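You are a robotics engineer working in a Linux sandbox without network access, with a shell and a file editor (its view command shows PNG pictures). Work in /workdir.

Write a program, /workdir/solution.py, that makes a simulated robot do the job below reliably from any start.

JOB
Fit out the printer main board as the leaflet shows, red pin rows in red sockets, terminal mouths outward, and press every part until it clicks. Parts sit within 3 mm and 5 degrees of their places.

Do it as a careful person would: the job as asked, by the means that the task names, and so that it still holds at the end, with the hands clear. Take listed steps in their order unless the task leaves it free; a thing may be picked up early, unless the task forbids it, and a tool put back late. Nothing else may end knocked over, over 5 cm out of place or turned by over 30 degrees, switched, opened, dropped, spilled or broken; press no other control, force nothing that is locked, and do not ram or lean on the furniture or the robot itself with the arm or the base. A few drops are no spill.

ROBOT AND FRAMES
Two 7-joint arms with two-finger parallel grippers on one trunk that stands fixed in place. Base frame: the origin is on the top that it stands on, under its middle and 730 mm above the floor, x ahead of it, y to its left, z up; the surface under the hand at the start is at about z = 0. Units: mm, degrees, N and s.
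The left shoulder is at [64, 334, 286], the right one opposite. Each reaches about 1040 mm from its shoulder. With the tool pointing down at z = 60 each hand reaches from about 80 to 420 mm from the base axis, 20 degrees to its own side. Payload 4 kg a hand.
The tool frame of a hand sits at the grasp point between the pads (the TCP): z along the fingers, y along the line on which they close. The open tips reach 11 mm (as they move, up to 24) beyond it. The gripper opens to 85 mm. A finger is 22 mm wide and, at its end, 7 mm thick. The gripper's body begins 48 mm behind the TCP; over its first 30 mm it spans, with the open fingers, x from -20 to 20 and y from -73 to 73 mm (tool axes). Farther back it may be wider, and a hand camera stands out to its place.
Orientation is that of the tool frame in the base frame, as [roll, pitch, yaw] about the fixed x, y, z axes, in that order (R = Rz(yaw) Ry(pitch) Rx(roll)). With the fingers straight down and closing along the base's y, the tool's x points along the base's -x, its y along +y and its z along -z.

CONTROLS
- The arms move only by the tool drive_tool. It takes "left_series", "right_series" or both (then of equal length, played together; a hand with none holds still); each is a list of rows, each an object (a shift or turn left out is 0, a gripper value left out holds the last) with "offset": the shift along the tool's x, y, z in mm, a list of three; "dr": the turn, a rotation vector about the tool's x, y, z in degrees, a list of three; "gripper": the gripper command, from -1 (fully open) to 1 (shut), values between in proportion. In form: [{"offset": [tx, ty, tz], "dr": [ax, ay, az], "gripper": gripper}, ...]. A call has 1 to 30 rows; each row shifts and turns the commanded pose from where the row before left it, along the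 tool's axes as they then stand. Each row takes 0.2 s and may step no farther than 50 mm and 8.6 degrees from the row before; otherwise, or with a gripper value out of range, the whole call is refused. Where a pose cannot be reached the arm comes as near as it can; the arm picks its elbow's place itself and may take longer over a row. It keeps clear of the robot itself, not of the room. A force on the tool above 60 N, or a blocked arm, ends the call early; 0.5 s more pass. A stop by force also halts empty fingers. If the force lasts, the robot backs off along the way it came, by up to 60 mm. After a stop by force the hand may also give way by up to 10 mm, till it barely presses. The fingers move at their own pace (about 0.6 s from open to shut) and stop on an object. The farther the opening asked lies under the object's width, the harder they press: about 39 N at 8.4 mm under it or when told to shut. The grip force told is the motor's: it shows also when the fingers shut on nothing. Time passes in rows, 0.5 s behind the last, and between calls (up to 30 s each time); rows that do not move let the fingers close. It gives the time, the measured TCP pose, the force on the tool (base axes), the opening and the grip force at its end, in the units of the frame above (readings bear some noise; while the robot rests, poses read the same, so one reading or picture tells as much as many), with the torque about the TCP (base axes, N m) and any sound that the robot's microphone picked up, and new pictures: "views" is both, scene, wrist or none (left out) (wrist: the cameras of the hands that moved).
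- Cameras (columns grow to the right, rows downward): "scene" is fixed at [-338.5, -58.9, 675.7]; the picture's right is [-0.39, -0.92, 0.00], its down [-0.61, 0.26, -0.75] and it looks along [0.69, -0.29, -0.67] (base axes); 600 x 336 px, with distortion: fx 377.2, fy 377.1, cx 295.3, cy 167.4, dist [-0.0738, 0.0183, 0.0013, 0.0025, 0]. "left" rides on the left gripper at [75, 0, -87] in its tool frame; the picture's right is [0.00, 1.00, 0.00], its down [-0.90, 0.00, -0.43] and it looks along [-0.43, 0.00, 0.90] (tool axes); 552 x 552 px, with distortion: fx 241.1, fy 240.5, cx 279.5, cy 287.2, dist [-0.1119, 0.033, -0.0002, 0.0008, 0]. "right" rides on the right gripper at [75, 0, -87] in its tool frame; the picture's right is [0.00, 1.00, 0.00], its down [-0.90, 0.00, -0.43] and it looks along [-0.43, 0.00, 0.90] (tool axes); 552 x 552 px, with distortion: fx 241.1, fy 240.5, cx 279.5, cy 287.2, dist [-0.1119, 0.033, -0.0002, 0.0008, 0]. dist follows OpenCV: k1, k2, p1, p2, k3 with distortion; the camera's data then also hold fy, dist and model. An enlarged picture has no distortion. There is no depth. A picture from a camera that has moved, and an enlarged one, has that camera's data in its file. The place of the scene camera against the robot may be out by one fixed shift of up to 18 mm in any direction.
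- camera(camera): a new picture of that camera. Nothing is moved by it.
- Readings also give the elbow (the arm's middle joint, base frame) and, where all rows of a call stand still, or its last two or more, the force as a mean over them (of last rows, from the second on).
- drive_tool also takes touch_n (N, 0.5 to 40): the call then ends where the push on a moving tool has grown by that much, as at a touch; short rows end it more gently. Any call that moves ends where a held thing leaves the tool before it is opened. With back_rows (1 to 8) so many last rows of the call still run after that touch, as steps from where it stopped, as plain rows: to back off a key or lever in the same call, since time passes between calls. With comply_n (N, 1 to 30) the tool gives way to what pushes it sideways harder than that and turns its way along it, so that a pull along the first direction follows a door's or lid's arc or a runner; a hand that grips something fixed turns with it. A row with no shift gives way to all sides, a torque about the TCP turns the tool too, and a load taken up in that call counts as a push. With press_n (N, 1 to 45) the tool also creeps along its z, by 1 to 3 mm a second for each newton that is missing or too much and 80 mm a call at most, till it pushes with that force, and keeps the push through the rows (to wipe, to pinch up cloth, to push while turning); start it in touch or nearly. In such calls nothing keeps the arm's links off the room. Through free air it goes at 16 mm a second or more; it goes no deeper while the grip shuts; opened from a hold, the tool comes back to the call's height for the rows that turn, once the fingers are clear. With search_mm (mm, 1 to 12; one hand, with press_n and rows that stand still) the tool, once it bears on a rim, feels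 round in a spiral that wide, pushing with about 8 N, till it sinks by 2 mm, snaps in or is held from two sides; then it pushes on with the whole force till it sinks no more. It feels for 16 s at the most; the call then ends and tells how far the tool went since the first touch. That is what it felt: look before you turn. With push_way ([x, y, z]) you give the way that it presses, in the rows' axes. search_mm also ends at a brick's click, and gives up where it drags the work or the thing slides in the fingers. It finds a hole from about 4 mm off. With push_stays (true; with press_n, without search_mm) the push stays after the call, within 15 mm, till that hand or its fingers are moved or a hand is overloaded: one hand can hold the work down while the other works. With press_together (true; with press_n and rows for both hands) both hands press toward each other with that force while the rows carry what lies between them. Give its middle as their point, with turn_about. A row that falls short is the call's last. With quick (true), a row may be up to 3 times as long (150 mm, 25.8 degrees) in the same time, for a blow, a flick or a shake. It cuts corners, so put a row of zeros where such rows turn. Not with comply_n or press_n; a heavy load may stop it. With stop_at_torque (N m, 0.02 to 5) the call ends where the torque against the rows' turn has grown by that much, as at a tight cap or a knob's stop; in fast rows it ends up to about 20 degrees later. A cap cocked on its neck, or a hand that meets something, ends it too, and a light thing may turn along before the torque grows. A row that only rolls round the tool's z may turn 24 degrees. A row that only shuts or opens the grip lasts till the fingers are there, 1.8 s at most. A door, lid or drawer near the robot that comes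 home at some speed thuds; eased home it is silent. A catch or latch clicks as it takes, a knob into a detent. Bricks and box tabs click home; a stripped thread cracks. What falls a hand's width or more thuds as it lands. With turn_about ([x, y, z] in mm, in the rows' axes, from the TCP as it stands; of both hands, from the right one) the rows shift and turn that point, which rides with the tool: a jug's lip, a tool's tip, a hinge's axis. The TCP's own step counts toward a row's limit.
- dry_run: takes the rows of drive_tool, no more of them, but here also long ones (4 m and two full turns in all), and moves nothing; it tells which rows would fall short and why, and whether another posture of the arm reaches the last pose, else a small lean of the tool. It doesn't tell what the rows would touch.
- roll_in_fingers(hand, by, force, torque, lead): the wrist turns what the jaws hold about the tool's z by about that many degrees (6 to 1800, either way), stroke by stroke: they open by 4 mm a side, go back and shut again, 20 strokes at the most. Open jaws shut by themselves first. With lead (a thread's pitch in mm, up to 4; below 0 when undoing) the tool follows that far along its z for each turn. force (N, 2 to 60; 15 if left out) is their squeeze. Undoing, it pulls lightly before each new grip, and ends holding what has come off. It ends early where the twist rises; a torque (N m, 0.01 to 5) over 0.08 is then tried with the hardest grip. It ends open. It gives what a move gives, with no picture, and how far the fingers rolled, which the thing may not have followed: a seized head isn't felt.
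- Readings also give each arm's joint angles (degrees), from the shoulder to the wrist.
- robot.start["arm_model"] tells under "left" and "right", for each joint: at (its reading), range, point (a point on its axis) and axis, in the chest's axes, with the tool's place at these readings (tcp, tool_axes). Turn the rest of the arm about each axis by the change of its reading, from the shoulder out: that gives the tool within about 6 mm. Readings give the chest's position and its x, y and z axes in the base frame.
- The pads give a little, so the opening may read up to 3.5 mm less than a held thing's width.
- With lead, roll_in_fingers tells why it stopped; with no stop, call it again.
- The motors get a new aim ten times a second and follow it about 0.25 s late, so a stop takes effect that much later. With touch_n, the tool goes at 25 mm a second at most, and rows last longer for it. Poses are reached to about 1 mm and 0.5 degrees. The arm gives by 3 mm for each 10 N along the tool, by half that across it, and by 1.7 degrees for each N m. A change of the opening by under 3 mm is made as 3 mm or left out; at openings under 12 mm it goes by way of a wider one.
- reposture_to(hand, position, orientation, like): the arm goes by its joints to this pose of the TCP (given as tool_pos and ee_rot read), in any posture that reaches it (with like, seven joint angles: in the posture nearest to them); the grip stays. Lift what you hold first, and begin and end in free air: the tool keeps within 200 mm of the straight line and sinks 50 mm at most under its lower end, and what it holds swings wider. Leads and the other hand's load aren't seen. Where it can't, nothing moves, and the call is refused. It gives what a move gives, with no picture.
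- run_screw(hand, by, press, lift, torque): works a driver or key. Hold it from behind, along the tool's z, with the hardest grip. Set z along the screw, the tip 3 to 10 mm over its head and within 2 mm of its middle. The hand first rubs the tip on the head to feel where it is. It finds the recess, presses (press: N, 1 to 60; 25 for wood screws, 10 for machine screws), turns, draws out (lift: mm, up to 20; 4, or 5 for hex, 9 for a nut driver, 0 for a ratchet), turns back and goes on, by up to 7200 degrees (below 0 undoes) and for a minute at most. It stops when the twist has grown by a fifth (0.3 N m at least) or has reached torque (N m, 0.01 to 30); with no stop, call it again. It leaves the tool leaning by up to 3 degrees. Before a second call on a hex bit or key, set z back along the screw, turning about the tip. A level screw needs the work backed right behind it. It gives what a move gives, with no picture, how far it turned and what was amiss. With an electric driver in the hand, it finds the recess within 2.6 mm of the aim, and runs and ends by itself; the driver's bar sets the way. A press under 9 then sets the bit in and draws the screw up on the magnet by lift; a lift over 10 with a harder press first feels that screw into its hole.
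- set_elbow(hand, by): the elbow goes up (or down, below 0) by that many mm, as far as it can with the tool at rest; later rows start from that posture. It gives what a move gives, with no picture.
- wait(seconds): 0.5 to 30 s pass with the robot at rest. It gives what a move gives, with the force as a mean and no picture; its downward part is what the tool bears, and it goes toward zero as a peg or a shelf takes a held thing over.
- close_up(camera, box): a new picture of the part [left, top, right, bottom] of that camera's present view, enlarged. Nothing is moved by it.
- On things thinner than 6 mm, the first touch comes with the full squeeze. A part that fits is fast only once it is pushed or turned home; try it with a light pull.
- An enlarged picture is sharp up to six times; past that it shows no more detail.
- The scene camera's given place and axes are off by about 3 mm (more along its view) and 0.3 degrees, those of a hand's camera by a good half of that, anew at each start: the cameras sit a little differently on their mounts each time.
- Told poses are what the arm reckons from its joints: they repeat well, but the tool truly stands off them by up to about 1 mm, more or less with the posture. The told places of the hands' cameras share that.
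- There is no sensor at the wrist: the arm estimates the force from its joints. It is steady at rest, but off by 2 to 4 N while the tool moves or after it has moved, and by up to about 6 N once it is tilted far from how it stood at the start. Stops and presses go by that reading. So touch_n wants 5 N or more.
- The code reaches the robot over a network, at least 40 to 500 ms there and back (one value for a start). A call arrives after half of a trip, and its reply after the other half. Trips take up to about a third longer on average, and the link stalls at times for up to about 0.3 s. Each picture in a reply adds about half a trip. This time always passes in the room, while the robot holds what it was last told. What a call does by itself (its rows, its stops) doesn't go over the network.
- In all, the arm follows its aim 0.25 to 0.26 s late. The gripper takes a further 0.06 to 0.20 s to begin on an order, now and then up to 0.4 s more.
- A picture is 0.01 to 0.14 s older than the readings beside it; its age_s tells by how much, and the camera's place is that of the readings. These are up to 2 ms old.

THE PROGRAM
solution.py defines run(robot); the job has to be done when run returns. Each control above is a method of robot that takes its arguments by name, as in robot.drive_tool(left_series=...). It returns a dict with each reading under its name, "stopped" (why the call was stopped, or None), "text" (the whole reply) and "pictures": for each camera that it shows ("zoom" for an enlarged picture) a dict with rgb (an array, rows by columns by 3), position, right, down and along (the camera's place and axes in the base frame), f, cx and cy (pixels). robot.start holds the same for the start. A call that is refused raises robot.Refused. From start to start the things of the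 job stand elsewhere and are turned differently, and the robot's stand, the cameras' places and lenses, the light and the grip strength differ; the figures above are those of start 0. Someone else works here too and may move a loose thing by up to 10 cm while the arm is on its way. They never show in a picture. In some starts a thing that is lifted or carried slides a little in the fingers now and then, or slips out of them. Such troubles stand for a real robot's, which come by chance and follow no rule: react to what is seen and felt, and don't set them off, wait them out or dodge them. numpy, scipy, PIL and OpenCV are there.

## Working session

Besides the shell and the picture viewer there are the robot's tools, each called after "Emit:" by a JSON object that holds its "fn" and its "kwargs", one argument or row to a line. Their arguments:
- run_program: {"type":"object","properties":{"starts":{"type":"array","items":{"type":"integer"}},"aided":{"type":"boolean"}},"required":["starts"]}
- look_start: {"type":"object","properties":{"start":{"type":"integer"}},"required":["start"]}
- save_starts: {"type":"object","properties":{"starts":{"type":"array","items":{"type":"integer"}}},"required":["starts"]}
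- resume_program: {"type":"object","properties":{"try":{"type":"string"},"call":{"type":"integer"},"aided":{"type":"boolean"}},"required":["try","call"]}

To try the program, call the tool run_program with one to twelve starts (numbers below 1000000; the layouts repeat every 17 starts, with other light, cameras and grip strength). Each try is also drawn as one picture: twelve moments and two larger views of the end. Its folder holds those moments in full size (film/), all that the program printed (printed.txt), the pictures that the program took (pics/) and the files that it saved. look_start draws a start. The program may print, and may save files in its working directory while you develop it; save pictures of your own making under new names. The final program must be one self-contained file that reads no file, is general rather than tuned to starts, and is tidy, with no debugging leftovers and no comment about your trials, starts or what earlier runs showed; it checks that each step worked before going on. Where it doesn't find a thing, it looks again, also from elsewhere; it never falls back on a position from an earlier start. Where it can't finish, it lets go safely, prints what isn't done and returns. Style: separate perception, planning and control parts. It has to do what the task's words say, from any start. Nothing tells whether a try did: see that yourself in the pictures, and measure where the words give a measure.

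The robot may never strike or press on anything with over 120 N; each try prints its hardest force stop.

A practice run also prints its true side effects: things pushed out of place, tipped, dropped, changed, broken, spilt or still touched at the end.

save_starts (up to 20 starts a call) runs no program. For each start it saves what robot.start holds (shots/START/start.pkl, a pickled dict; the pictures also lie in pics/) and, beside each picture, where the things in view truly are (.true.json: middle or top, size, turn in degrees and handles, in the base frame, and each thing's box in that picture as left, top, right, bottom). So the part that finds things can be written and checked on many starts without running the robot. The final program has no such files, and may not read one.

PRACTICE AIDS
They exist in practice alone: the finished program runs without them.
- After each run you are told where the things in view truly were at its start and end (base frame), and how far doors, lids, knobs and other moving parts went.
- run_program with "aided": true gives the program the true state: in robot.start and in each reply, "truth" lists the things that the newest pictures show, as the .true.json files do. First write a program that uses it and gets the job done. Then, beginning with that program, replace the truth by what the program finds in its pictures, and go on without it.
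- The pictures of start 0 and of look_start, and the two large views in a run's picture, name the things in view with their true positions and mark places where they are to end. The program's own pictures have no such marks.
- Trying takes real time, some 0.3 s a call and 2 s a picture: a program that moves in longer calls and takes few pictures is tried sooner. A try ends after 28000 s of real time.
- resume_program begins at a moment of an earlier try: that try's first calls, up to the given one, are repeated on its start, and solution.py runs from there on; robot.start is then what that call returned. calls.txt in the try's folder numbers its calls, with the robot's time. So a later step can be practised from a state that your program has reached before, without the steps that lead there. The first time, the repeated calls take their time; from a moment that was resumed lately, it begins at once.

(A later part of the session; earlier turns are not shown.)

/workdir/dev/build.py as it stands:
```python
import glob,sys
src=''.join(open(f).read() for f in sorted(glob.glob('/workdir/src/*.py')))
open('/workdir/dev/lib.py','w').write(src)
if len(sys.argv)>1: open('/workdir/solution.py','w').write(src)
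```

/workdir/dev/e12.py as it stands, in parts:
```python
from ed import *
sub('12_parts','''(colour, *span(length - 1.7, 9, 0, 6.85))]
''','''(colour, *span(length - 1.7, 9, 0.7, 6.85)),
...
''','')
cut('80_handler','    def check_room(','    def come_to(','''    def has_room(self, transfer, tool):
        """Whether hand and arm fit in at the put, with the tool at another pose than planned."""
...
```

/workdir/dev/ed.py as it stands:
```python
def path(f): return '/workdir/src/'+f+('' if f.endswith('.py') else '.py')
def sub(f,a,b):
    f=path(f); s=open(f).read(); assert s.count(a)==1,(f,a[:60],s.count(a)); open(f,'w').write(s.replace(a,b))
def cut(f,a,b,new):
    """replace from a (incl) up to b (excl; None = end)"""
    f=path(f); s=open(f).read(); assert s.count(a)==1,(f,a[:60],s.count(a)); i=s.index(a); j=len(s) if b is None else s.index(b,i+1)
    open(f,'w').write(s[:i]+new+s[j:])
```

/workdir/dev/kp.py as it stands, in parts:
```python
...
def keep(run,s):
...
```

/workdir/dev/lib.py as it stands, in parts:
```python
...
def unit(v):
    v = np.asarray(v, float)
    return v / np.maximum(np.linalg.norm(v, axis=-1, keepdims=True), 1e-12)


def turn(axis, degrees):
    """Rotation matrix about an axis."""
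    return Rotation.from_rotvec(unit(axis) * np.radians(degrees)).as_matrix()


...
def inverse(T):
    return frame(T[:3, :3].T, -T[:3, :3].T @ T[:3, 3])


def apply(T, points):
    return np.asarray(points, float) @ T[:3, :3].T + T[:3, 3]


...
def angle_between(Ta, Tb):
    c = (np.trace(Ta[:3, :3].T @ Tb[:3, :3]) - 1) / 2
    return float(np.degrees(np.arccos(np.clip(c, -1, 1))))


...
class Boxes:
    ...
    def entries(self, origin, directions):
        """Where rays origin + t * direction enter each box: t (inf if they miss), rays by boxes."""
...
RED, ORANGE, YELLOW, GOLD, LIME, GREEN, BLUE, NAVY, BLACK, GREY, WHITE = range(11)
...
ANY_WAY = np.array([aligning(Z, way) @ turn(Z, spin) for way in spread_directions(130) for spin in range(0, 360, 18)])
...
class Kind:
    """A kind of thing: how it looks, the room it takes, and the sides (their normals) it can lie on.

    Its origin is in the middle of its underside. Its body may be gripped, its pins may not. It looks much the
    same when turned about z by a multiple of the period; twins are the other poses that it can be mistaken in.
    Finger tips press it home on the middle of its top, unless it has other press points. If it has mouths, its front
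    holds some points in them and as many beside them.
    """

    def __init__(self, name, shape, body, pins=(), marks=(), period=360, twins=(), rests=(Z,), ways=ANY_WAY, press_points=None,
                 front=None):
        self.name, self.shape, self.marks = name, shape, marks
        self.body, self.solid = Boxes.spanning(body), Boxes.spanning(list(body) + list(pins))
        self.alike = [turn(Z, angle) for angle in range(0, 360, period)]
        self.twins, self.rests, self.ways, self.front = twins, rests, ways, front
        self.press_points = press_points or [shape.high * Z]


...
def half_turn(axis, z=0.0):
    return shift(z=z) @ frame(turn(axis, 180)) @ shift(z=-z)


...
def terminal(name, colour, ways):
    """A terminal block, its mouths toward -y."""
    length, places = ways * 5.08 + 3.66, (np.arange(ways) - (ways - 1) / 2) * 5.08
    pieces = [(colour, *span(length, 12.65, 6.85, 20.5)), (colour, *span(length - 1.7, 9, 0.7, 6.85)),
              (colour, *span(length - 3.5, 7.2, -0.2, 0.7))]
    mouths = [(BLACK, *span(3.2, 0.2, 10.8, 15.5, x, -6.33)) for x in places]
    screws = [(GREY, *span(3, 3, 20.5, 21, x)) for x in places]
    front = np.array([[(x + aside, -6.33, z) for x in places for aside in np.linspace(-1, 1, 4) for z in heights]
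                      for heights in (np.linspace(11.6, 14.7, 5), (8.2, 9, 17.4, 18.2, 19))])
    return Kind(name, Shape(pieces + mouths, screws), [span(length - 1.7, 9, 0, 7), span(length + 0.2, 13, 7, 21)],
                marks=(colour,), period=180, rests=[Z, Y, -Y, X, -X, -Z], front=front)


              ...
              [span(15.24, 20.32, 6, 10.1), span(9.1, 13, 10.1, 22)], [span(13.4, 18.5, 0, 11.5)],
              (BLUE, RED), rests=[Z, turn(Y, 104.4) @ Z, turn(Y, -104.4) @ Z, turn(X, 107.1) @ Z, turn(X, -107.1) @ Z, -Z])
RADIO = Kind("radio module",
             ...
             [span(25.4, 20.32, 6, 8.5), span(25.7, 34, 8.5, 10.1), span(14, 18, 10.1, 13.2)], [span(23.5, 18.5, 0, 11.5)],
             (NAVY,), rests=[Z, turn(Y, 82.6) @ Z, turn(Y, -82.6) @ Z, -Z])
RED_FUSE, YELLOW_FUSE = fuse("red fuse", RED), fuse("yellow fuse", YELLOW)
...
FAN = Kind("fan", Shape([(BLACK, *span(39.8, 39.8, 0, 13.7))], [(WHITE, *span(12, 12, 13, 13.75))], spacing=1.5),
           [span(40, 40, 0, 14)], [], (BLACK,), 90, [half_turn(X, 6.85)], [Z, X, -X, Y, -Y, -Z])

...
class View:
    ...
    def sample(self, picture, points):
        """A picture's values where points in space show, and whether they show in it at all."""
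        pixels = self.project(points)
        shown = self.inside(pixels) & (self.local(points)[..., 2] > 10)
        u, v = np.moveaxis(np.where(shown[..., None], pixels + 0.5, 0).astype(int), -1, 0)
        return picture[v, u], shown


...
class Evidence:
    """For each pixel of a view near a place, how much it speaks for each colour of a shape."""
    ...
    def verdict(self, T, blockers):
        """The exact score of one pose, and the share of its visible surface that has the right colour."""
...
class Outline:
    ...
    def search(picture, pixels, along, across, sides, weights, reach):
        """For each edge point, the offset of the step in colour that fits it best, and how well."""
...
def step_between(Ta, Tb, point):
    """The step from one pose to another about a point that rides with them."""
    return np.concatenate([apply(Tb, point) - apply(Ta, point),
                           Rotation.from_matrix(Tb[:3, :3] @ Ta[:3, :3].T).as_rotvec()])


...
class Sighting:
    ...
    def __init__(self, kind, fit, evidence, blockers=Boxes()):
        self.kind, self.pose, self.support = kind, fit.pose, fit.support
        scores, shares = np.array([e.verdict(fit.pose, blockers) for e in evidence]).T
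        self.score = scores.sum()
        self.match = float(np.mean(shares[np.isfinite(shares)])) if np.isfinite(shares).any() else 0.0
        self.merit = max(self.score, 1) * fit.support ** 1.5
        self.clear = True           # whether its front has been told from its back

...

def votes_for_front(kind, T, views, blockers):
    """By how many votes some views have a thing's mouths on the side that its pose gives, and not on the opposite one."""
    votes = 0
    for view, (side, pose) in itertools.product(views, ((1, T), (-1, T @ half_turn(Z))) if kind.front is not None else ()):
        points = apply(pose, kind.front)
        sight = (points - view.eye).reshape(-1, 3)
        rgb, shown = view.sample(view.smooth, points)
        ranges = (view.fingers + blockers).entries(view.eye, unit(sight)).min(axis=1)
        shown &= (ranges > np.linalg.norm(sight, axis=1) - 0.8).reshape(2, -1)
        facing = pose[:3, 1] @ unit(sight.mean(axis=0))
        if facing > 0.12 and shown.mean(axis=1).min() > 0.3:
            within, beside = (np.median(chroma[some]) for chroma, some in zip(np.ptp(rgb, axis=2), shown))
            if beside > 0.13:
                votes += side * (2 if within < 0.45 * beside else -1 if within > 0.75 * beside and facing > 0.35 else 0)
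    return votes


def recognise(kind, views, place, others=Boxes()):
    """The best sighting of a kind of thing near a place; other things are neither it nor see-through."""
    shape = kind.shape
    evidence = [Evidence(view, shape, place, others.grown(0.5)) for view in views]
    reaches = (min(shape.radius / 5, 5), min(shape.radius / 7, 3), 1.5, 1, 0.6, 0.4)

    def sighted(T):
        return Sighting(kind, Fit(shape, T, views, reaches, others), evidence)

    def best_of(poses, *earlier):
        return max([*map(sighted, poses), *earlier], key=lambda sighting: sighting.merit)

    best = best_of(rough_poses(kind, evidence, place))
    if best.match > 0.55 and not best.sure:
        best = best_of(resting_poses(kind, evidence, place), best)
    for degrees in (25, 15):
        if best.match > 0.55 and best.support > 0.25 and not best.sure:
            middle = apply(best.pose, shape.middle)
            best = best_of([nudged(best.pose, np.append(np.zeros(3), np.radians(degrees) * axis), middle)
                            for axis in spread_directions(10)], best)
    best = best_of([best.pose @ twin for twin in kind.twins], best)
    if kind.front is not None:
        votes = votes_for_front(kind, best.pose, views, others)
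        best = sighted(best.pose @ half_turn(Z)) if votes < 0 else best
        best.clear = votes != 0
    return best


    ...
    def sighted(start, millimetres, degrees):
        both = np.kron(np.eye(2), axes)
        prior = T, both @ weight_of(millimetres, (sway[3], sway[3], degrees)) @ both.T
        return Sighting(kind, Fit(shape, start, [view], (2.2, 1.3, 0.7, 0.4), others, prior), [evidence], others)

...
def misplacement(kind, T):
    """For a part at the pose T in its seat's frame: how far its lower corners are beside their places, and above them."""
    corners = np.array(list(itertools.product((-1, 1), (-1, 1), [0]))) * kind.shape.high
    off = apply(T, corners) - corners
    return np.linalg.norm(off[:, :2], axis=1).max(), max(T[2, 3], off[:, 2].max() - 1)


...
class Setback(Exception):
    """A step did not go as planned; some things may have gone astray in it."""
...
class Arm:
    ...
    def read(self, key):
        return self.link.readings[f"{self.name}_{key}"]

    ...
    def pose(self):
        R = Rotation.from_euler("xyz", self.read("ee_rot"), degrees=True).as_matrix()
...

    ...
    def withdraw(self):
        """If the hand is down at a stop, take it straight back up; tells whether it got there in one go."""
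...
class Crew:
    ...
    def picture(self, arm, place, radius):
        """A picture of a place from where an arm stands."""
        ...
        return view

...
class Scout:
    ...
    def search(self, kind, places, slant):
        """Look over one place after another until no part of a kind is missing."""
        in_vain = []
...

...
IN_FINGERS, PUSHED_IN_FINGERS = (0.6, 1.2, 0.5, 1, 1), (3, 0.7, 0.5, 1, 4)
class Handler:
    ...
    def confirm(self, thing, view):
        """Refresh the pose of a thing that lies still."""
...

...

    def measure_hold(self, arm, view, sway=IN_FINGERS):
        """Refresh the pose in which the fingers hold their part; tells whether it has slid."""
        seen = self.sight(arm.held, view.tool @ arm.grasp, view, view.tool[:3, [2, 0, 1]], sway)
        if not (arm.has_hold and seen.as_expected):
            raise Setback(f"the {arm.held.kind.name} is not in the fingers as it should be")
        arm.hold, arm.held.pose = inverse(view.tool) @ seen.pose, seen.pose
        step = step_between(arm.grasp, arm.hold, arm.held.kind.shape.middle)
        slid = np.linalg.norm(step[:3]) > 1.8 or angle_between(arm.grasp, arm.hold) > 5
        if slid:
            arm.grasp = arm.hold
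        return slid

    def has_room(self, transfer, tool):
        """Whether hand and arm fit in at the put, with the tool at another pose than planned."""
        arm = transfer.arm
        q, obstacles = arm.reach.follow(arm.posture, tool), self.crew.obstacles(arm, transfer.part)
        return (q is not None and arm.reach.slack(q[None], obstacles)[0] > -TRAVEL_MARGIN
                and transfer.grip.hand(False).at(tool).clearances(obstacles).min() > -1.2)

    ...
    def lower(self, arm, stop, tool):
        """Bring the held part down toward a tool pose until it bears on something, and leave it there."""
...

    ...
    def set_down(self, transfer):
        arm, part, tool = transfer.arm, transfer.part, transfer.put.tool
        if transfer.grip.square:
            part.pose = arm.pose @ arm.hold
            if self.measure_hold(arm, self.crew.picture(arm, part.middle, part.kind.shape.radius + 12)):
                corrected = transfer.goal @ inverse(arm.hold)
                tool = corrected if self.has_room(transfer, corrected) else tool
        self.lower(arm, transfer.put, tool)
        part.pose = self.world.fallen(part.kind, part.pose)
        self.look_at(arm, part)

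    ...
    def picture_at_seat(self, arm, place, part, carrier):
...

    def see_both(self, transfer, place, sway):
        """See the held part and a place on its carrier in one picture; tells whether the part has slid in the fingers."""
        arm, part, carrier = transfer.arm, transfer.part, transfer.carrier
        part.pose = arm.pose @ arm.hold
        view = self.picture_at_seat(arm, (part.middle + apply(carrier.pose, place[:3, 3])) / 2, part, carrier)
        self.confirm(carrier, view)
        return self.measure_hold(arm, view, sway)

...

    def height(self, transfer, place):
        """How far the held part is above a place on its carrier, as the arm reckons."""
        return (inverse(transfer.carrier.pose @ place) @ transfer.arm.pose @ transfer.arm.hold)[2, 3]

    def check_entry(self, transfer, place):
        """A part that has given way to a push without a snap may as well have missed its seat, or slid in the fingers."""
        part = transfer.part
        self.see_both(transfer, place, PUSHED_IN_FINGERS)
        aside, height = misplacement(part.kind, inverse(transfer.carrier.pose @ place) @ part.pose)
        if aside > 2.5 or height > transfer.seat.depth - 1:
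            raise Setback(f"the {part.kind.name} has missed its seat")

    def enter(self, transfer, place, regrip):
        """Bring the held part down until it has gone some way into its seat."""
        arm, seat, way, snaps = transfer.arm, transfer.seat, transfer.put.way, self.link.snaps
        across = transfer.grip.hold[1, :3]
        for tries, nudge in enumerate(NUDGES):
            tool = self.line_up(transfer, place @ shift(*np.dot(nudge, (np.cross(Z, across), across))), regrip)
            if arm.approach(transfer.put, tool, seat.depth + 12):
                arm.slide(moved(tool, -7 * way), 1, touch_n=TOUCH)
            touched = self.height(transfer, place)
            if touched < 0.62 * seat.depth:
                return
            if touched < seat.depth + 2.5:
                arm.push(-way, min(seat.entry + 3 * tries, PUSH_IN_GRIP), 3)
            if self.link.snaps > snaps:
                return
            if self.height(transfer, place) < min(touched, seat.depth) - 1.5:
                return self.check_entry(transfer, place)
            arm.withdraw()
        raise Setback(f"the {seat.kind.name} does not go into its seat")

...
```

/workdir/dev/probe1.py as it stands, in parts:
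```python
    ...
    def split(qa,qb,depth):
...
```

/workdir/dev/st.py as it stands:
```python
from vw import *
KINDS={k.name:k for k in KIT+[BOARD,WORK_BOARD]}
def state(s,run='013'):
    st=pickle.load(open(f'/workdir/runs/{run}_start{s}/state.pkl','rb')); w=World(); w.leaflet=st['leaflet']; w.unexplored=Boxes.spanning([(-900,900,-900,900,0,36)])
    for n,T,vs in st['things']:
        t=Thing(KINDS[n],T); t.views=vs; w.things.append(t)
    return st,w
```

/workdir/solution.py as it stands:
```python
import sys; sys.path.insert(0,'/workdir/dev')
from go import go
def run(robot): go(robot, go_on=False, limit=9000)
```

```bash
cd /workdir && cat > dev/e13.py <<'EOF'
from ed import *
cut('27_find','def votes_for_front(','def recognise(','''def votes_for_mouths(kind, T, view, blockers):
    """How much a view speaks for mouths on the front of a thing at the pose T."""
    points = apply(T, kind.front)
    sight = (points - view.eye).reshape(-1, 3)
    rgb, shown = view.sample(view.smooth, points)
    ranges = (view.fingers + blockers).entries(view.eye, unit(sight)).min(axis=1)
    shown &= (ranges > np.linalg.norm(sight, axis=1) - 0.8).reshape(2, -1)
    facing = T[:3, 1] @ unit(sight.mean(axis=0))
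    if facing < 0.12 or shown.mean(axis=1).min() < 0.3:
        return 0
    within, beside = (np.median(chroma[some]) for chroma, some in zip(np.ptp(rgb, axis=2), shown))
    return 0 if beside < 0.13 else 2 if within < 0.45 * beside else -1 if within > 0.75 * beside and facing > 0.35 else 0


def votes_for_way_round(kind, T, views, blockers):
    """By how many votes some views have a thing the way round that the pose T gives, and not reversed."""
    def votes(pose, view):
        if kind.front is not None:
            return votes_for_mouths(kind, pose, view, blockers)
        return Evidence(view, kind.shape, apply(T, kind.shape.middle)).verdict(pose, blockers)[0] / 50

    return 0 if kind.reverse is None else int(sum(votes(T, view) - votes(T @ kind.reverse, view) for view in views))


''')
sub('27_find','''    if kind.front is not None:
        votes = votes_for_front(kind, best.pose, views, others)
        best = sighted(best.pose @ half_turn(Z)) if votes < 0 else best
        best.clear = votes != 0
    return best
''','''    votes = votes_for_way_round(kind, best.pose, views, others)
    best = sighted(best.pose @ kind.reverse) if votes < 0 else best
    best.clear = votes != 0 or kind.front is None
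    return best
''')
sub('27_find',"# whether its front has been told from its back","# whether the side of its mouths, if it has any, has been told")
sub('80_handler','votes_for_front(','votes_for_way_round(')
cut('12_parts','    Its origin is in the middle','        self.name, self.shape, self.marks','''    Its origin is in the middle of its underside. Its body may be gripped, its pins may not. It looks much the
    same when turned about z by a multiple of the period; twins are the other poses that it can be mistaken in, and
    the reverse is one that only its markings tell apart. If these are mouths, its front holds some points in them
    and as many beside them. Finger tips press it home on the middle of its top, unless it has other press points.
    """

    def __init__(self, name, shape, body, pins=(), marks=(), period=360, twins=(), rests=(Z,), ways=ANY_WAY,
                 press_points=None, reverse=None, front=None):
''')
sub('12_parts','self.twins, self.rests, self.ways, self.front = twins, rests, ways, front','self.twins, self.rests, self.ways, self.reverse, self.front = twins, rests, ways, reverse, front')
sub('12_parts','rests=[Z, Y, -Y, X, -X, -Z], front=front)','rests=[Z, Y, -Y, X, -X, -Z], reverse=half_turn(Z), front=front)')
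sub('12_parts','''(BLUE, RED), rests=[Z, turn(Y, 104.4) @ Z, turn(Y, -104.4) @ Z, turn(X, 107.1) @ Z, turn(X, -107.1) @ Z, -Z])''','''(BLUE, RED), rests=[Z, turn(Y, 104.4) @ Z, turn(Y, -104.4) @ Z, turn(X, 107.1) @ Z, turn(X, -107.1) @ Z, -Z],
              reverse=half_turn(Z))''')
sub('12_parts','''turn(Y, -82.6) @ Z, -Z])''','''turn(Y, -82.6) @ Z, -Z], reverse=half_turn(Z))''')
sub('12_parts','''(BLACK,), 90, [half_turn(X, 6.85)], [Z, X, -X, Y, -Y, -Z])''','''(BLACK,), 90, rests=[Z, X, -X, Y, -Y, -Z], reverse=half_turn(X, 6.85))''')

cut('80_handler','    def measure_hold(','    def has_room(','''    def measure_hold(self, arm, view, pushed=False):
        """Refresh the pose in which the fingers hold their part; tells whether it shows as it was taken.

        Down at a seat, after a push, the part is in deep shadow: there only a clear sight of it counts.
        """
        if not arm.has_hold:
            raise Setback(f"the {arm.held.kind.name} is no longer in the fingers")
        sway = PUSHED_IN_FINGERS if pushed else IN_FINGERS
        seen = self.sight(arm.held, view.tool @ arm.grasp, view, view.tool[:3, [2, 0, 1]], sway)
        if not (seen.credible if pushed else seen.as_expected):
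            return False
        arm.hold, arm.held.pose = inverse(view.tool) @ seen.pose, seen.pose
        step = step_between(arm.grasp, arm.hold, arm.held.kind.shape.middle)
        slid = np.linalg.norm(step[:3]) > 1.8 or angle_between(arm.grasp, arm.hold) > 5
        if slid:
            arm.grasp = arm.hold
        return not slid

''')
sub('80_handler','if self.measure_hold(arm, self.crew.picture(arm, part.middle','if not self.measure_hold(arm, self.crew.picture(arm, part.middle')
cut('80_handler','    def see_both(','    def height(','''    def picture_of_both(self, transfer, place):
        """One picture of the held part and of a place on its carrier."""
        arm, part, carrier = transfer.arm, transfer.part, transfer.carrier
        part.pose = arm.pose @ arm.hold
        return self.picture_at_seat(arm, (part.middle + apply(carrier.pose, place[:3, 3])) / 2, part, carrier)

    def line_up(self, transfer, place, regrip):
        """The tool pose that has the held part at a place on its carrier."""
        view = self.picture_of_both(transfer, place)
        self.confirm(transfer.carrier, view)
        if not self.measure_hold(transfer.arm, view) and regrip:
            raise Setback(f"the {transfer.part.kind.name} does not show in the fingers as it was taken")
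        tool = transfer.carrier.pose @ place @ inverse(transfer.arm.hold)
        if not self.has_room(transfer, tool):
            raise Setback(f"there is no room to put the {transfer.part.kind.name} in as it is held")
        return tool

''')
cut('80_handler','    def check_entry(','    def enter(','''    def back_off(self, transfer, place):
        """Take the held part up from its seat's mouth. If it is caught there and lifts its carrier, put both down and let go."""
        arm, low = transfer.arm, transfer.arm.aim
        arm.withdraw()
        try:
            self.confirm(transfer.carrier, self.picture_of_both(transfer, place))
        except Setback:
            self.lower(arm, transfer.put, low)
            raise

    def check_entry(self, transfer, place):
        """A part that has given way to a push without a snap may as well have missed its seat, or slid in the fingers."""
        part, view = transfer.part, self.picture_of_both(transfer, place)
        with contextlib.suppress(Setback):
            self.confirm(transfer.carrier, view)
        self.measure_hold(transfer.arm, view, pushed=True)
        aside, height = misplacement(part.kind, inverse(transfer.carrier.pose @ place) @ part.pose)
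        if aside > 2.5 or height > transfer.seat.depth - 1:
            self.back_off(transfer, place)
            raise Setback(f"the {part.kind.name} has missed its seat")

''')
sub('80_handler','''                return self.check_entry(transfer, place)
            arm.withdraw()
''','''                return self.check_entry(transfer, place)
            self.back_off(transfer, place)
''')
EOF
cd dev && python3 e13.py && cd .. && python3 dev/build.py && cd dev && export OMP_NUM_THREADS=1 && cat > t75.py <<'EOF'
from kp import *
for s in (58,51,53,64):
  for x in keep('025',s):
    if x[1]=='rec' and x[2] in ('fan','green terminal','radio module') and x[-2]>0.6 and x[-1]>0.38:
        k=KINDS[x[2]]; r=recognise(k,x[4],x[3],x[5]); print(s,x[0],x[2],'%.2f %.2f'%(r.match,r.support),r.clear,'ang to old %.0f'%angle_between(r.pose,x[6]),'tilt %.0f'%np.degrees(np.arccos(r.pose[2,2])),votes_for_way_round(k,r.pose,x[4],x[5]))
EOF
python3 t75.py
```

```text
58 99 green terminal 0.96 0.66 True ang to old 0 tilt 90 2
58 104 fan 0.93 0.78 True ang to old 180 tilt 0 7
58 435 radio module 0.84 0.62 True ang to old 0 tilt 0 12
51 74 radio module 0.80 0.68 True ang to old 0 tilt 0 13
51 104 green terminal 0.98 0.83 True ang to old 0 tilt 91 2
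51 109 fan 0.98 0.94 True ang to old 180 tilt 24 5
53 73 radio module 0.82 0.57 True ang to old 0 tilt 1 8
53 97 green terminal 0.90 0.58 True ang to old 177 tilt 174 2
53 99 green terminal 0.90 0.64 True ang to old 1 tilt 176 4
53 105 fan 0.97 0.80 True ang to old 0 tilt 27 5
64 60 radio module 0.74 0.53 True ang to old 0 tilt 0 9
64 100 green terminal 0.98 0.78 True ang to old 0 tilt 90 2
64 105 fan 0.91 0.63 True ang to old 8 tilt 9 7
```

```bash
cd /workdir/dev && n=$(grep -n "PLAN yellow" ../runs/025_start54/trace.txt | head -1 | cut -d: -f1); m=$(grep -n "SEAT yellow" ../runs/025_start54/trace.txt | cut -d: -f1); sed -n "$n,${m}p" ../runs/025_start54/trace.txt | grep  "#\|press_n" | grep -v "leaflet\|REFUSED" | cut -c1-190
```

```text
  # PLAN yellow fuse yellow fuse t87 l DRAG 12mm 0deg w0 s79 12>12 [404 -77] c65.6 [395. -66.  14.] 7s
  # track yellow fuse m 0.99 s 0.91  step [0.22, 0.07, -0.15] [-1.0, -0.1, 0.0] err [0.83 0.39 0.39] tilt 86/87 pre [0.84 0.65 0.17] tilt 87/87
652 t1441.4 r5675 drive_too l 5 rows [6.97 9.58 1.52] g[] {'press_n': 7.0, 'push_way': [-0.20791169081775931, -1.224646799147353e-16, 0.9781476007338056]} -> p[ 220.2 -337.9   42.5] F[2.  0.
  # track yellow fuse m 0.99 s 0.92  step [-11.01, 0.31, -2.65] [-0.4, -1.3, -0.1] err [ 1.   -0.3   0.39] tilt 86/87 pre [-8.35 -7.06  0.17] tilt 87/87
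  # SETBACK the yellow fuse did not come along with the finger tips
  # PLAN yellow fuse yellow fuse t87 l DRAG 12mm 0deg w0 s97 -12>-12 [401 -77] c69.6 [396. -67.  14.] 6s
  # track yellow fuse m 0.96 s 0.71  step [0.46, 0.05, 1.06] [0.2, 0.2, 0.4] err [-0.11  0.05  0.25] tilt 87/87 pre [ 1.   -0.3   0.17] tilt 87/87
664 t1468.9 r5765 drive_too l 5 rows [-8.46  7.1   1.83] g[] {'press_n': 7.0, 'push_way': [0.20791169081775931, -1.224646799147353e-16, 0.9781476007338056]} -> p[ 215.4 -327.2   42.9] F[4.  
  # track yellow fuse m 0.95 s 0.73  step [-9.61, 0.05, -4.21] [-0.3, 0.2, 0.7] err [-0.73  0.88  0.02] tilt 86/87 pre [-10.27  -3.4    0.17] tilt 87/87
  # SETBACK the yellow fuse did not come along with the finger tips
  # PLAN yellow fuse yellow fuse t87 l DRAG 12mm 0deg w0 s97 -12>-12 [399 -78] c73.6 [395. -68.  14.] 6s
  # track yellow fuse m 0.96 s 0.74  step [0.33, 0.05, -0.34] [0.1, -0.8, -0.5] err [-0.6   0.5   0.18] tilt 87/87 pre [-0.73  0.88  0.17] tilt 87/87
673 t1485.5 r5824 drive_too l 5 rows [-9.66  6.61  1.99] g[] {'press_n': 7.0, 'push_way': [0.20791169081775931, -1.224646799147353e-16, 0.9781476007338056]} -> p[ 213.7 -327.    43.4] F[2.7 
  # track yellow fuse m 0.95 s 0.73  step [-9.68, 0.07, -5.53] [-0.6, 0.1, 0.3] err [-0.44  0.27  0.  ] tilt 86/87 pre [-11.    -3.22   0.17] tilt 87/87
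  # SETBACK the yellow fuse did not come along with the finger tips
  # PLAN yellow fuse yellow fuse t87 l DRAG 12mm 0deg w0 s97 -12>-12 [399 -79] c77.6 [395. -69.  14.] 7s
  # track yellow fuse m 0.96 s 0.75  step [0.09, 0.04, -0.08] [0.1, -0.7, -0.6] err [-0.37  0.23  0.19] tilt 87/87 pre [-0.44  0.27  0.17] tilt 87/87
682 t1503.2 r5885 drive_too l 5 rows [-9.51  6.85  1.95] g[] {'press_n': 7.0, 'push_way': [0.20791169081775931, -1.224646799147353e-16, 0.9781476007338056]} -> p[ 208.7 -326.9   42.5] F[-1.3
  # track yellow fuse m 0.57 s 0.03 FAIL step [-1.69, -0.39, 1.81] [1.2, 5.9, 0.1] err [ -1.57 -10.1   -8.32] tilt 88/180 pre [ -0.71 -11.84  -7.83] tilt 87/180
  # SETBACK the yellow fuse is not where it was
  # rec yellow fuse 2 [382. -70.  16.] m 0.91 s 0.72 True err [ 0.68 -0.24  0.28] tilt 179/180
  # PLAN yellow fuse yellow fuse t179 l ROUGH tl0 w20 s179 -0>-0 [221  20] c35.3 [382. -70.  22.] 1s
  # track yellow fuse m 0.82 s 0.66  step [-0.21, 0.01, -0.04] [-0.5, 0.8, -0.3] err [ 0.6  -0.14  0.33] tilt 179/180 pre [ 0.68 -0.24  0.28] tilt 179/180
  # track yellow fuse m 0.71 s 0.21  step [0.53, -0.02, 0.49] [-2.1, 0.5, 0.7] err [-0.38 -0.58 -7.47] tilt 84/180 pre [-0.25  0.18 -7.83] tilt 87/180
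  # PLAN yellow fuse yellow fuse t87 l w19 s82 4>-2 [397 -72] c26.8 [221.  20.  14.] 2s
  # track yellow fuse m 0.69 s 0.19  step [0.01, 0.4, 0.02] [0.1, 0.2, 1.0] err [-0.37 -0.61 -7.45] tilt 87/180 pre [-0.38 -0.58 -7.83] tilt 87/180
  # track yellow fuse m 0.77 s 0.05 FAIL step [-0.84, 0.59, -1.52] [-0.4, 0.9, 0.4] err [-0.4   0.85 -6.15] tilt 80/174 pre [-0.3  -0.89 -6.55] tilt 81/174
  # SETBACK the yellow fuse is not in the fingers as it should be
  # SETBACK the yellow fuse is not in the fingers as it should be
  # rec yellow fuse 2 [222.  19.  16.] m 0.88 s 0.68 True err [ 0.67 -0.42  0.3 ] tilt 179/180
  # PLAN yellow fuse yellow fuse t179 l ROUGH tl0 w20 s179 -0>-0 [141  60] c34.5 [222.  19.  22.] 1s
  # track yellow fuse m 0.83 s 0.67  step [0.16, -0.06, -0.04] [-1.7, 0.9, -0.4] err [ 0.62 -0.79  0.34] tilt 179/180 pre [ 0.67 -0.42  0.3 ] tilt 179/180
  # track yellow fuse m 0.43 s 0.26  step [0.21, -0.44, 0.69] [-0.4, 0.3, -0.8] err [ 0.16 -0.64 -7.43] tilt 87/180 pre [-0.53 -0.48 -7.83] tilt 87/180
  # PLAN yellow fuse yellow fuse t87 l w19 s82 -4>2 [183  69] c26.7 [142.  60.  14.] 3s
  # track yellow fuse m 0.55 s 0.33  step [-0.44, -0.49, -1.84] [1.0, 0.4, -0.3] err [-1.75 -0.52 -7.29] tilt 86/180 pre [ 0.16 -0.64 -7.83] tilt 87/180
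  # track yellow fuse m 0.80 s 0.44  step [0.09, -10.21, 4.8] [8.6, -1.0, -0.6] err [-0.95 -1.15  4.85] tilt 72/175 pre [ 1.38  0.33 -7.37] tilt 81/175
  # track yellow fuse m 0.40 s 0.22 FAIL step [-0.34, -0.46, -0.6] [0.2, 0.3, -0.3] err [ 0.72 -0.31 -7.38] tilt 86/180 pre [ 0.04 -0.38 -7.83] tilt 87/180
  # SETBACK the yellow fuse is not where it was
  # SETBACK the yellow fuse is not where it was
  # rec yellow fuse 2 [182.  57.  16.] m 0.87 s 0.70 True err [ 0.96 -0.21  0.24] tilt 179/180
  # PLAN yellow fuse yellow fuse t179 l w19 s158 -22>59 [574 -73] c32.4 [181.  58.  22.] 1s
  # track yellow fuse m 0.93 s 0.72  step [0.23, -0.52, -0.02] [-2.4, -0.3, 0.7] err [ 0.75 -0.11  0.27] tilt 178/180 pre [ 0.96 -0.21  0.24] tilt 179/180
  # track yellow fuse m 0.47 s 0.56  step [0.07, -0.14, 0.02] [-2.2, 0.6, -0.2] err [0.91 0.01 0.61] tilt 101/97 pre [ 1.08 -0.01  0.83] tilt 99/97
  # track yellow fuse m 0.98 s 0.78  step [-0.2, -0.19, -0.47] [-0.8, 0.6, -0.1] err [0.43 0.35 0.2 ] tilt 87/87 pre [ 0.33 -0.13  0.17] tilt 87/87
  # PLAN yellow fuse yellow fuse t87 r w19 s23 64>-22 board c13.6 [581. -80.  14.] 1s
  # track yellow fuse m 0.99 s 0.85  step [-0.17, -0.16, -1.63] [0.4, -0.1, -0.4] err [0.65 1.98 0.3 ] tilt 86/87 pre [0.43 0.35 0.17] tilt 87/87
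  # track main board m 0.77 s 0.45  step [0.77, -0.2, -1.95] [0.1, 0.1, -0.3] err [ 1.05 -0.86 -1.26] tilt 0/0 pre [ 0.64 -0.12  0.69] tilt 0/0
  # track yellow fuse m 0.56 s 0.64  step [-0.44, 0.07, -0.13] [-0.2, -0.6, -0.3] err [ 0.94 -0.85 -1.87] tilt 0/1 pre [ 0.63 -0.39 -1.74] tilt 0/1
  # track main board m 0.74 s 0.44  step [0.01, -0.3, -0.72] [-0.1, -0.0, 0.1] err [ 0.85 -1.05 -1.98] tilt 0/0 pre [ 1.05 -0.86 -1.26] tilt 0/0
  # track yellow fuse m 0.61 s 0.46  step [-0.18, 0.29, -0.03] [2.3, -0.0, 0.2] err [ 0.18 -1.1  -1.69] tilt 2/1 pre [-0.01 -1.03 -1.65] tilt 0/1
  # rel [-0.18, 0.29, -0.03] [2.3, -0.0, 0.2] aside 0.37
  # SEAT yellow fuse True
```

```bash
cd /workdir/dev && cat > t76.py <<'EOF'
import glob,re,numpy as np
for d in sorted(glob.glob('/workdir/runs/02[345]_start*')):
    L=open(d+'/trace.txt').read().splitlines()
    for i,l in enumerate(L):
        if 'PLAN' in l and 'DRAG' in l:
            res=''; 
            for j in range(i+1,min(i+40,len(L))):
                if 'PLAN' in L[j]: break
                if 'press_n' in L[j] and '->' in L[j]:
                    t=next((x for x in L[j:j+8] if '# track' in x),''); res=L[j].split('->')[1][:52]+' | '+re.sub(r'.*step (\[.*?\]) (\[.*?\]).*',r'\1 \2',t)
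            print(d[-11:].replace('_start',' '),re.sub(r'.*fuse t|.*terminal t|.*driver t','t',l)[:70],res)
EOF
python3 t76.py; cat > t77.py <<'EOF'
import glob,re,numpy as np
rows=[]
for d in sorted(glob.glob('/workdir/runs/02[345]_start*')):
    for i,l in enumerate(open(d+'/trace.txt')):
        m=re.search(r'# track (.*?) m (\S+) s (\S+) .*?err \[(.*?)\] tilt (\d+)/(\d+)',l)
        if m and m[1] not in('main board','fan bridge'):
            e=np.linalg.norm([float(v) for v in m[4].split()]); rows.append((float(m[3]),float(m[2]),m[1],round(e,1),int(m[5]),int(m[6]),d[-11:],i+1))
rows.sort()
for r in rows:
    if r[0]<0.36 and r[0]>0.16: print(r,'BAD' if r[3]>5 or abs(r[4]-r[5])>20 else '')
print(len(rows))
EOF
python3 t77.py
```

```text
023 18 t78 l DRAG 4mm 60deg w0 s85 -20>-20 [363  23] c70.1 [356.  10.  25.] 1 
023 18 t87 l DRAG 4mm 60deg w0 s93 -20>-20 [363  24] c74.3 [355.  10.  25.] 1  p[ 259.4 -249.4   54.2] F[-4.  2.  7.] gap 0.0  | [-12.83, -0.73, 5.47] [-0.3, 48.5, 6.4]
023 18 t87 l DRAG 12mm 40deg w0 s78 -12>-12 [368  16] c73.2 [356.  12.  25.]   p[ 262.5 -255.8   52.8] F[-1.2 -0.1  3.8] gap 0.0  | [0.56, -0.2, -0.59] [-0.5, -0.5, 0.0]
023 18 t74 l DRAG 10mm 60deg w0 s84 -20>-20 [368  16] c78.9 [358.  14.  25.]   p[ 261.1 -258.6   51.4] F[0.7 1.7 6.7] gap 0.0  | [0.93, 0.45, -0.44] [0.7, -0.4, -0.7]
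023 19 t87 l DRAG 25mm 0deg w0 s96 12>12 [ 431 -149] c67.7 [ 458. -133.    2.  p[ 211.6 -430.    30.4] F[2.3 0.3 6.2] gap 0.0  | [0.04, -0.2, 1.73] [-0.3, 0.9, 0.2]
023 21 t87 r DRAG 25mm 0deg w0 s97 -12>-12 [496  58] c66.7 [503.  72.  14.] 4  p[ 376.7 -313.8   37.4] F[3.2 4.3 5.6] gap 0.0  | [-1.32, 0.31, 2.08] [0.3, -0.7, -0.2]
023 28 t87 l DRAG 25mm 0deg w0 s85 -12>-12 [ 423 -153] c66.6 [ 416. -125.      p[ 182.7 -397.2   31.2] F[0.1 0.1 6.6] gap 0.0  | [-1.47, 0.36, -3.21] [1.9, -0.3, 0.2]
023 28 t87 l DRAG 12mm 0deg w0 s85 -12>-12 [ 417 -146] c66.3 [ 418. -149.      p[ 182.7 -389.4   31. ] F[ 0.4 -0.6  5.9] gap 0.0  | [0.4, 0.27, -1.51] [1.7, 0.0, 0.2]
023 28 t87 l DRAG 3mm 20deg w0 s89 -20>-20 [ 420 -145] c67.6 [ 409. -143.      p[ 183.4 -390.3   31.6] F[-2.1  1.3  6.7] gap 0.0  | [1.44, 0.19, 0.34] [0.6, -6.2, -1.2]
023 28 t87 l DRAG 3mm 20deg w0 s82 -32>-32 [ 417 -148] c67.6 [ 410. -145.      p[ 191.1 -385.1   31.7] F[-2.3 -2.1  4.5] gap 0.0  | [-1.77, -0.03, 0.01] [0.5, 7.5, 0.6]
023 28 t87 l DRAG 3mm 20deg w0 s89 -20>-20 [ 420 -145] c67.6 [ 409. -143.      p[ 184.5 -390.4   31.3] F[-1.1  1.5  7.2] gap 0.0  | [4.12, 0.34, -2.49] [1.4, -12.3, -0.3]
023 28 t87 l DRAG 2mm 20deg w0 s80 -32>-32 [ 417 -152] c67.6 [ 413. -147.      p[ 189.  -387.6   31.2] F[-2.4 -0.1  7.8] gap 0.0  | [-2.13, -0.17, 0.39] [1.0, 9.9, 1.5]
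023 28 t87 l DRAG 4mm 20deg w0 s74 -32>-32 [ 418 -153] c67.7 [ 410. -146.     
023 28 t87 l DRAG 4mm 20deg w0 s74 -32>-32 [ 418 -153] c71.7 [ 410. -146.      p[ 190.3 -388.3   31.4] F[-2.   1.1  7. ] gap 0.0  | [-1.15, -0.2, 0.65] [-0.1, 7.6, 1.2]
023 28 t87 l DRAG 3mm 20deg w0 s75 -20>-20 [ 416 -152] c70.9 [ 411. -146.     
023 28 t87 l DRAG 3mm 20deg w0 s75 -20>-20 [ 416 -151] c74.8 [ 411. -145.      p[ 188.2 -389.    31.6] F[-2.8 -0.2  6.6] gap 0.0  | [-0.14, 0.18, -1.46] [0.6, 2.8, 0.1]
023 28 t87 l DRAG 12mm 0deg w0 s79 -12>-12 [ 410 -143] c74.1 [ 412. -145.      p[ 186.8 -381.4   31.1] F[-1.4 -2.1  5.8] gap 0.0  | [0.69, -0.03, -0.95] [-0.5, -0.3, 0.3]
023 28 t87 l DRAG 12mm 0deg w0 s79 -12>-12 [ 422 -147] c74.1 [ 405. -136.      p[ 190.6 -391.7   30.5] F[-3.8  4.1  5.4] gap 0.0  | [2.57, -0.33, 2.04] [-0.7, 0.3, 0.6]
023 28 t87 l DRAG 4mm 20deg w0 s70 -20>-20 [ 412 -147] c74.7 [ 413. -139.      p[ 193.3 -383.9   31.5] F[-0.8 -1.8  5.8] gap 0.0  | [-2.03, 0.03, -0.41] [0.6, 4.9, 0.1]
023 28 t87 l DRAG 12mm 0deg w0 s77 -12>-12 [ 422 -139] c74.1 [ 410. -138.      p[ 201.1 -387.4   30.9] F[-4.6  1.2  6.6] gap 0.0  | [0.51, 0.02, -1.77] [-0.2, -0.3, 0.5]
023 28 t87 l DRAG 12mm 0deg w0 s77 -12>-12 [ 411 -145] c73.9 [ 419. -132.      p[ 193.7 -385.8   30.8] F[ 1.5 -0.8  7.1] gap 0.0  | [-3.62, -0.27, 0.96] [-0.6, 0.0, 0.6]
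023 28 t87 l DRAG 12mm 0deg w0 s77 -12>-12 [ 413 -155] c74.2 [ 411. -134.      p[ 187.3 -392.1   30.6] F[0.6 1.8 6.2] gap 0.0  | [-2.0, -0.42, 1.97] [-0.6, 0.2, 0.7]
023 32 t87 l DRAG 8mm 30deg w0 s92 32>32 [443 117] c74.5 [444. 123.   2.] 4s 
023 32 t87 l DRAG 8mm 30deg w0 s92 32>32 [443 116] c78.0 [444. 123.   2.] 2s 
023 32 t87 l DRAG 5mm 30deg w0 s92 32>32 [453 115] c81.4 [444. 123.   2.] 2s 
023 32 t87 l DRAG 8mm 30deg w0 s92 32>32 [443 116] c86.1 [444. 123.   2.] 3s 
023 32 t87 l DRAG 5mm 30deg w0 s92 32>32 [453 116] c89.4 [444. 123.   2.] 2s 
023 32 t87 l DRAG 8mm 30deg w0 s92 32>32 [443 117] c94.2 [445. 123.   2.] 2s 
023 32 t87 l DRAG 5mm 30deg w0 s92 32>32 [453 116] c97.4 [444. 123.   2.] 2s 
023 32 t87 l DRAG 5mm 30deg w0 s92 32>32 [453 116] c101.3 [444. 123.   2.] 2s 
024 28 t87 l DRAG 25mm 0deg w0 s85 -12>-12 [ 423 -153] c66.6 [ 416. -125.      p[ 183.6 -398.    31. ] F[-0.1  1.3  6.9] gap 0.0  | [-1.81, 0.1, -0.67] [1.7, 0.2, 0.3]
024 32 t87 l DRAG 5mm 30deg w0 s92 32>32 [453 116] c73.4 [444. 123.   2.] 4s  p[ 401.2 -224.    31. ] F[-3.   2.5  7.8] gap 0.0  | 
024 32 t87 r DRAG 2mm 30deg w0 s118 32>32 [452 114] c74.1 [450. 123.   2.] 5s  p[ 404.3 -228.1   30.7] F[ 2.4 -1.   6.9] gap 0.0  | 
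024 32 t87 l DRAG 2mm 20deg w0 s94 32>32 [452 116] c72.8 [448. 124.   2.] 5s  p[ 402.9 -224.2   31.2] F[-3.7  0.4  5.4] gap 0.0  | 
024 32 t87 l DRAG 3mm 20deg w0 s96 32>32 [450 115] c76.2 [449. 124.   2.] 5s  p[ 402.6 -223.8   30.9] F[-0.6 -0.3  4.9] gap 0.0  | 
024 45 t87 l DRAG 25mm 0deg w0 s85 -12>-12 [ 423 -153] c67.0 [ 416. -124.      p[ 185.3 -396.6   30. ] F[2.6 2.8 7.1] gap 0.0  | [-2.56, -0.29, -0.81] [-0.2, -1.3, 1.2]
025 53 t87 l DRAG 12mm 0deg w0 s98 12>12 [ 441 -140] c67.6 [ 458. -133.    2. 
025 53 t87 l DRAG 25mm 0deg w0 s98 12>12 [ 430 -148] c71.6 [ 457. -131.    2.  p[ 214.9 -428.9   30. ] F[5.2 0.6 7.2] gap 0.0  | 
025 54 t87 l DRAG 12mm 0deg w0 s79 12>12 [404 -77] c65.6 [395. -66.  14.] 7s  p[ 220.2 -337.9   42.5] F[2.  0.9 6. ] gap 0.0  | 
025 54 t87 l DRAG 12mm 0deg w0 s97 -12>-12 [401 -77] c69.6 [396. -67.  14.] 6  p[ 215.4 -327.2   42.9] F[4.  2.7 6.7] gap 0.0  | [-9.61, 0.05, -4.21] [-0.3, 0.2, 0.7]
025 54 t87 l DRAG 12mm 0deg w0 s97 -12>-12 [399 -78] c73.6 [395. -68.  14.] 6  p[ 213.7 -327.    43.4] F[2.7 3.6 6.3] gap 0.0  | [-9.68, 0.07, -5.53] [-0.6, 0.1, 0.3]
025 54 t87 l DRAG 12mm 0deg w0 s97 -12>-12 [399 -79] c77.6 [395. -69.  14.] 7  p[ 208.7 -326.9   42.5] F[-1.3  3.1  5.2] gap 0.0  | [-1.69, -0.39, 1.81] [1.2, 5.9, 0.1]
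025 55 t87 r DRAG 25mm 0deg w0 s97 -12>-12 [495  58] c66.9 [502.  72.  14.] 5  p[ 378.1 -313.7   37.4] F[6.9 5.4 7.5] gap 0.0  | [-1.23, 0.11, 2.18] [0.0, 0.5, -0.2]
025 62 t87 l DRAG 25mm 0deg w0 s85 -12>-12 [ 423 -152] c65.9 [ 417. -123.      p[ 182.4 -397.6   30.6] F[0.4 1.1 8. ] gap 0.0  | [1.93, -0.01, -2.78] [0.1, -0.3, -0.7]
025 66 t87 l DRAG 8mm 30deg w0 s92 32>32 [443 118] c75.1 [444. 124.   2.] 3s  p[ 396.2 -217.7   29.9] F[0.6 0.  5.8] gap 0.0  | 
025 66 t87 l DRAG 14mm 40deg w0 s109 32>32 [424 111] c72.0 [437. 127.   2.] 3  p[ 386.9 -212.    30. ] F[ 2.7 -0.1  7. ] gap 0.0  | 
025 66 t87 l DRAG 3mm 20deg w0 s109 32>32 [427 113] c68.3 [427. 126.   2.] 3s  p[ 387.8 -211.5   30.2] F[ 2.3 -0.3  7.3] gap 0.0  | 
025 66 t87 l DRAG 12mm 0deg w0 s116 32>32 [414 112] c71.4 [424. 122.   2.] 2s  p[ 378.7 -205.6   30. ] F[ 2.6 -0.8  6.5] gap 0.0  | 
(0.18, 0.53, 'red fuse', np.float64(7.6), 87, 180, '025_start55', 935) BAD
(0.19, 0.5, 'red fuse', np.float64(7.7), 87, 180, '023_start21', 752) BAD
(0.19, 0.56, 'green terminal', np.float64(1.6), 2, 1, '025_start58', 1279) 
(0.19, 0.69, 'yellow fuse', np.float64(7.5), 87, 180, '025_start54', 1177) BAD
(0.21, 0.65, 'red fuse', np.float64(7.6), 88, 180, '023_start21', 759) BAD
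(0.21, 0.71, 'yellow fuse', np.float64(7.5), 84, 180, '025_start54', 1169) BAD
(0.22, 0.4, 'yellow fuse', np.float64(7.4), 86, 180, '025_start54', 1260) BAD
(0.23, 0.84, 'orange terminal', np.float64(1.6), 8, 7, '024_start50', 1045) 
(0.23, 0.84, 'orange terminal', np.float64(2.2), 8, 7, '024_start50', 1068) 
(0.26, 0.43, 'yellow fuse', np.float64(7.5), 87, 180, '025_start54', 1235) BAD
(0.3, 0.25, 'yellow fuse', np.float64(1.9), 0, 1, '025_start60', 806) 
(0.3, 0.75, 'stepper driver', np.float64(2.9), 9, 25, '023_start28', 362) 
(0.31, 0.64, 'radio module', np.float64(4.7), 2, 4, '023_start30', 792) 
(0.32, 0.25, 'red fuse', np.float64(2.5), 1, 1, '025_start66', 956) 
(0.32, 0.66, 'stepper driver', np.float64(1.1), 5, 7, '023_start22', 408) 
(0.33, 0.55, 'yellow fuse', np.float64(7.5), 86, 180, '025_start54', 1243) BAD
(0.33, 0.6, 'red fuse', np.float64(7.5), 87, 180, '025_start55', 923) BAD
(0.34, 0.17, 'stepper driver', np.float64(1.9), 113, 114, '025_start58', 487) 
2617
```

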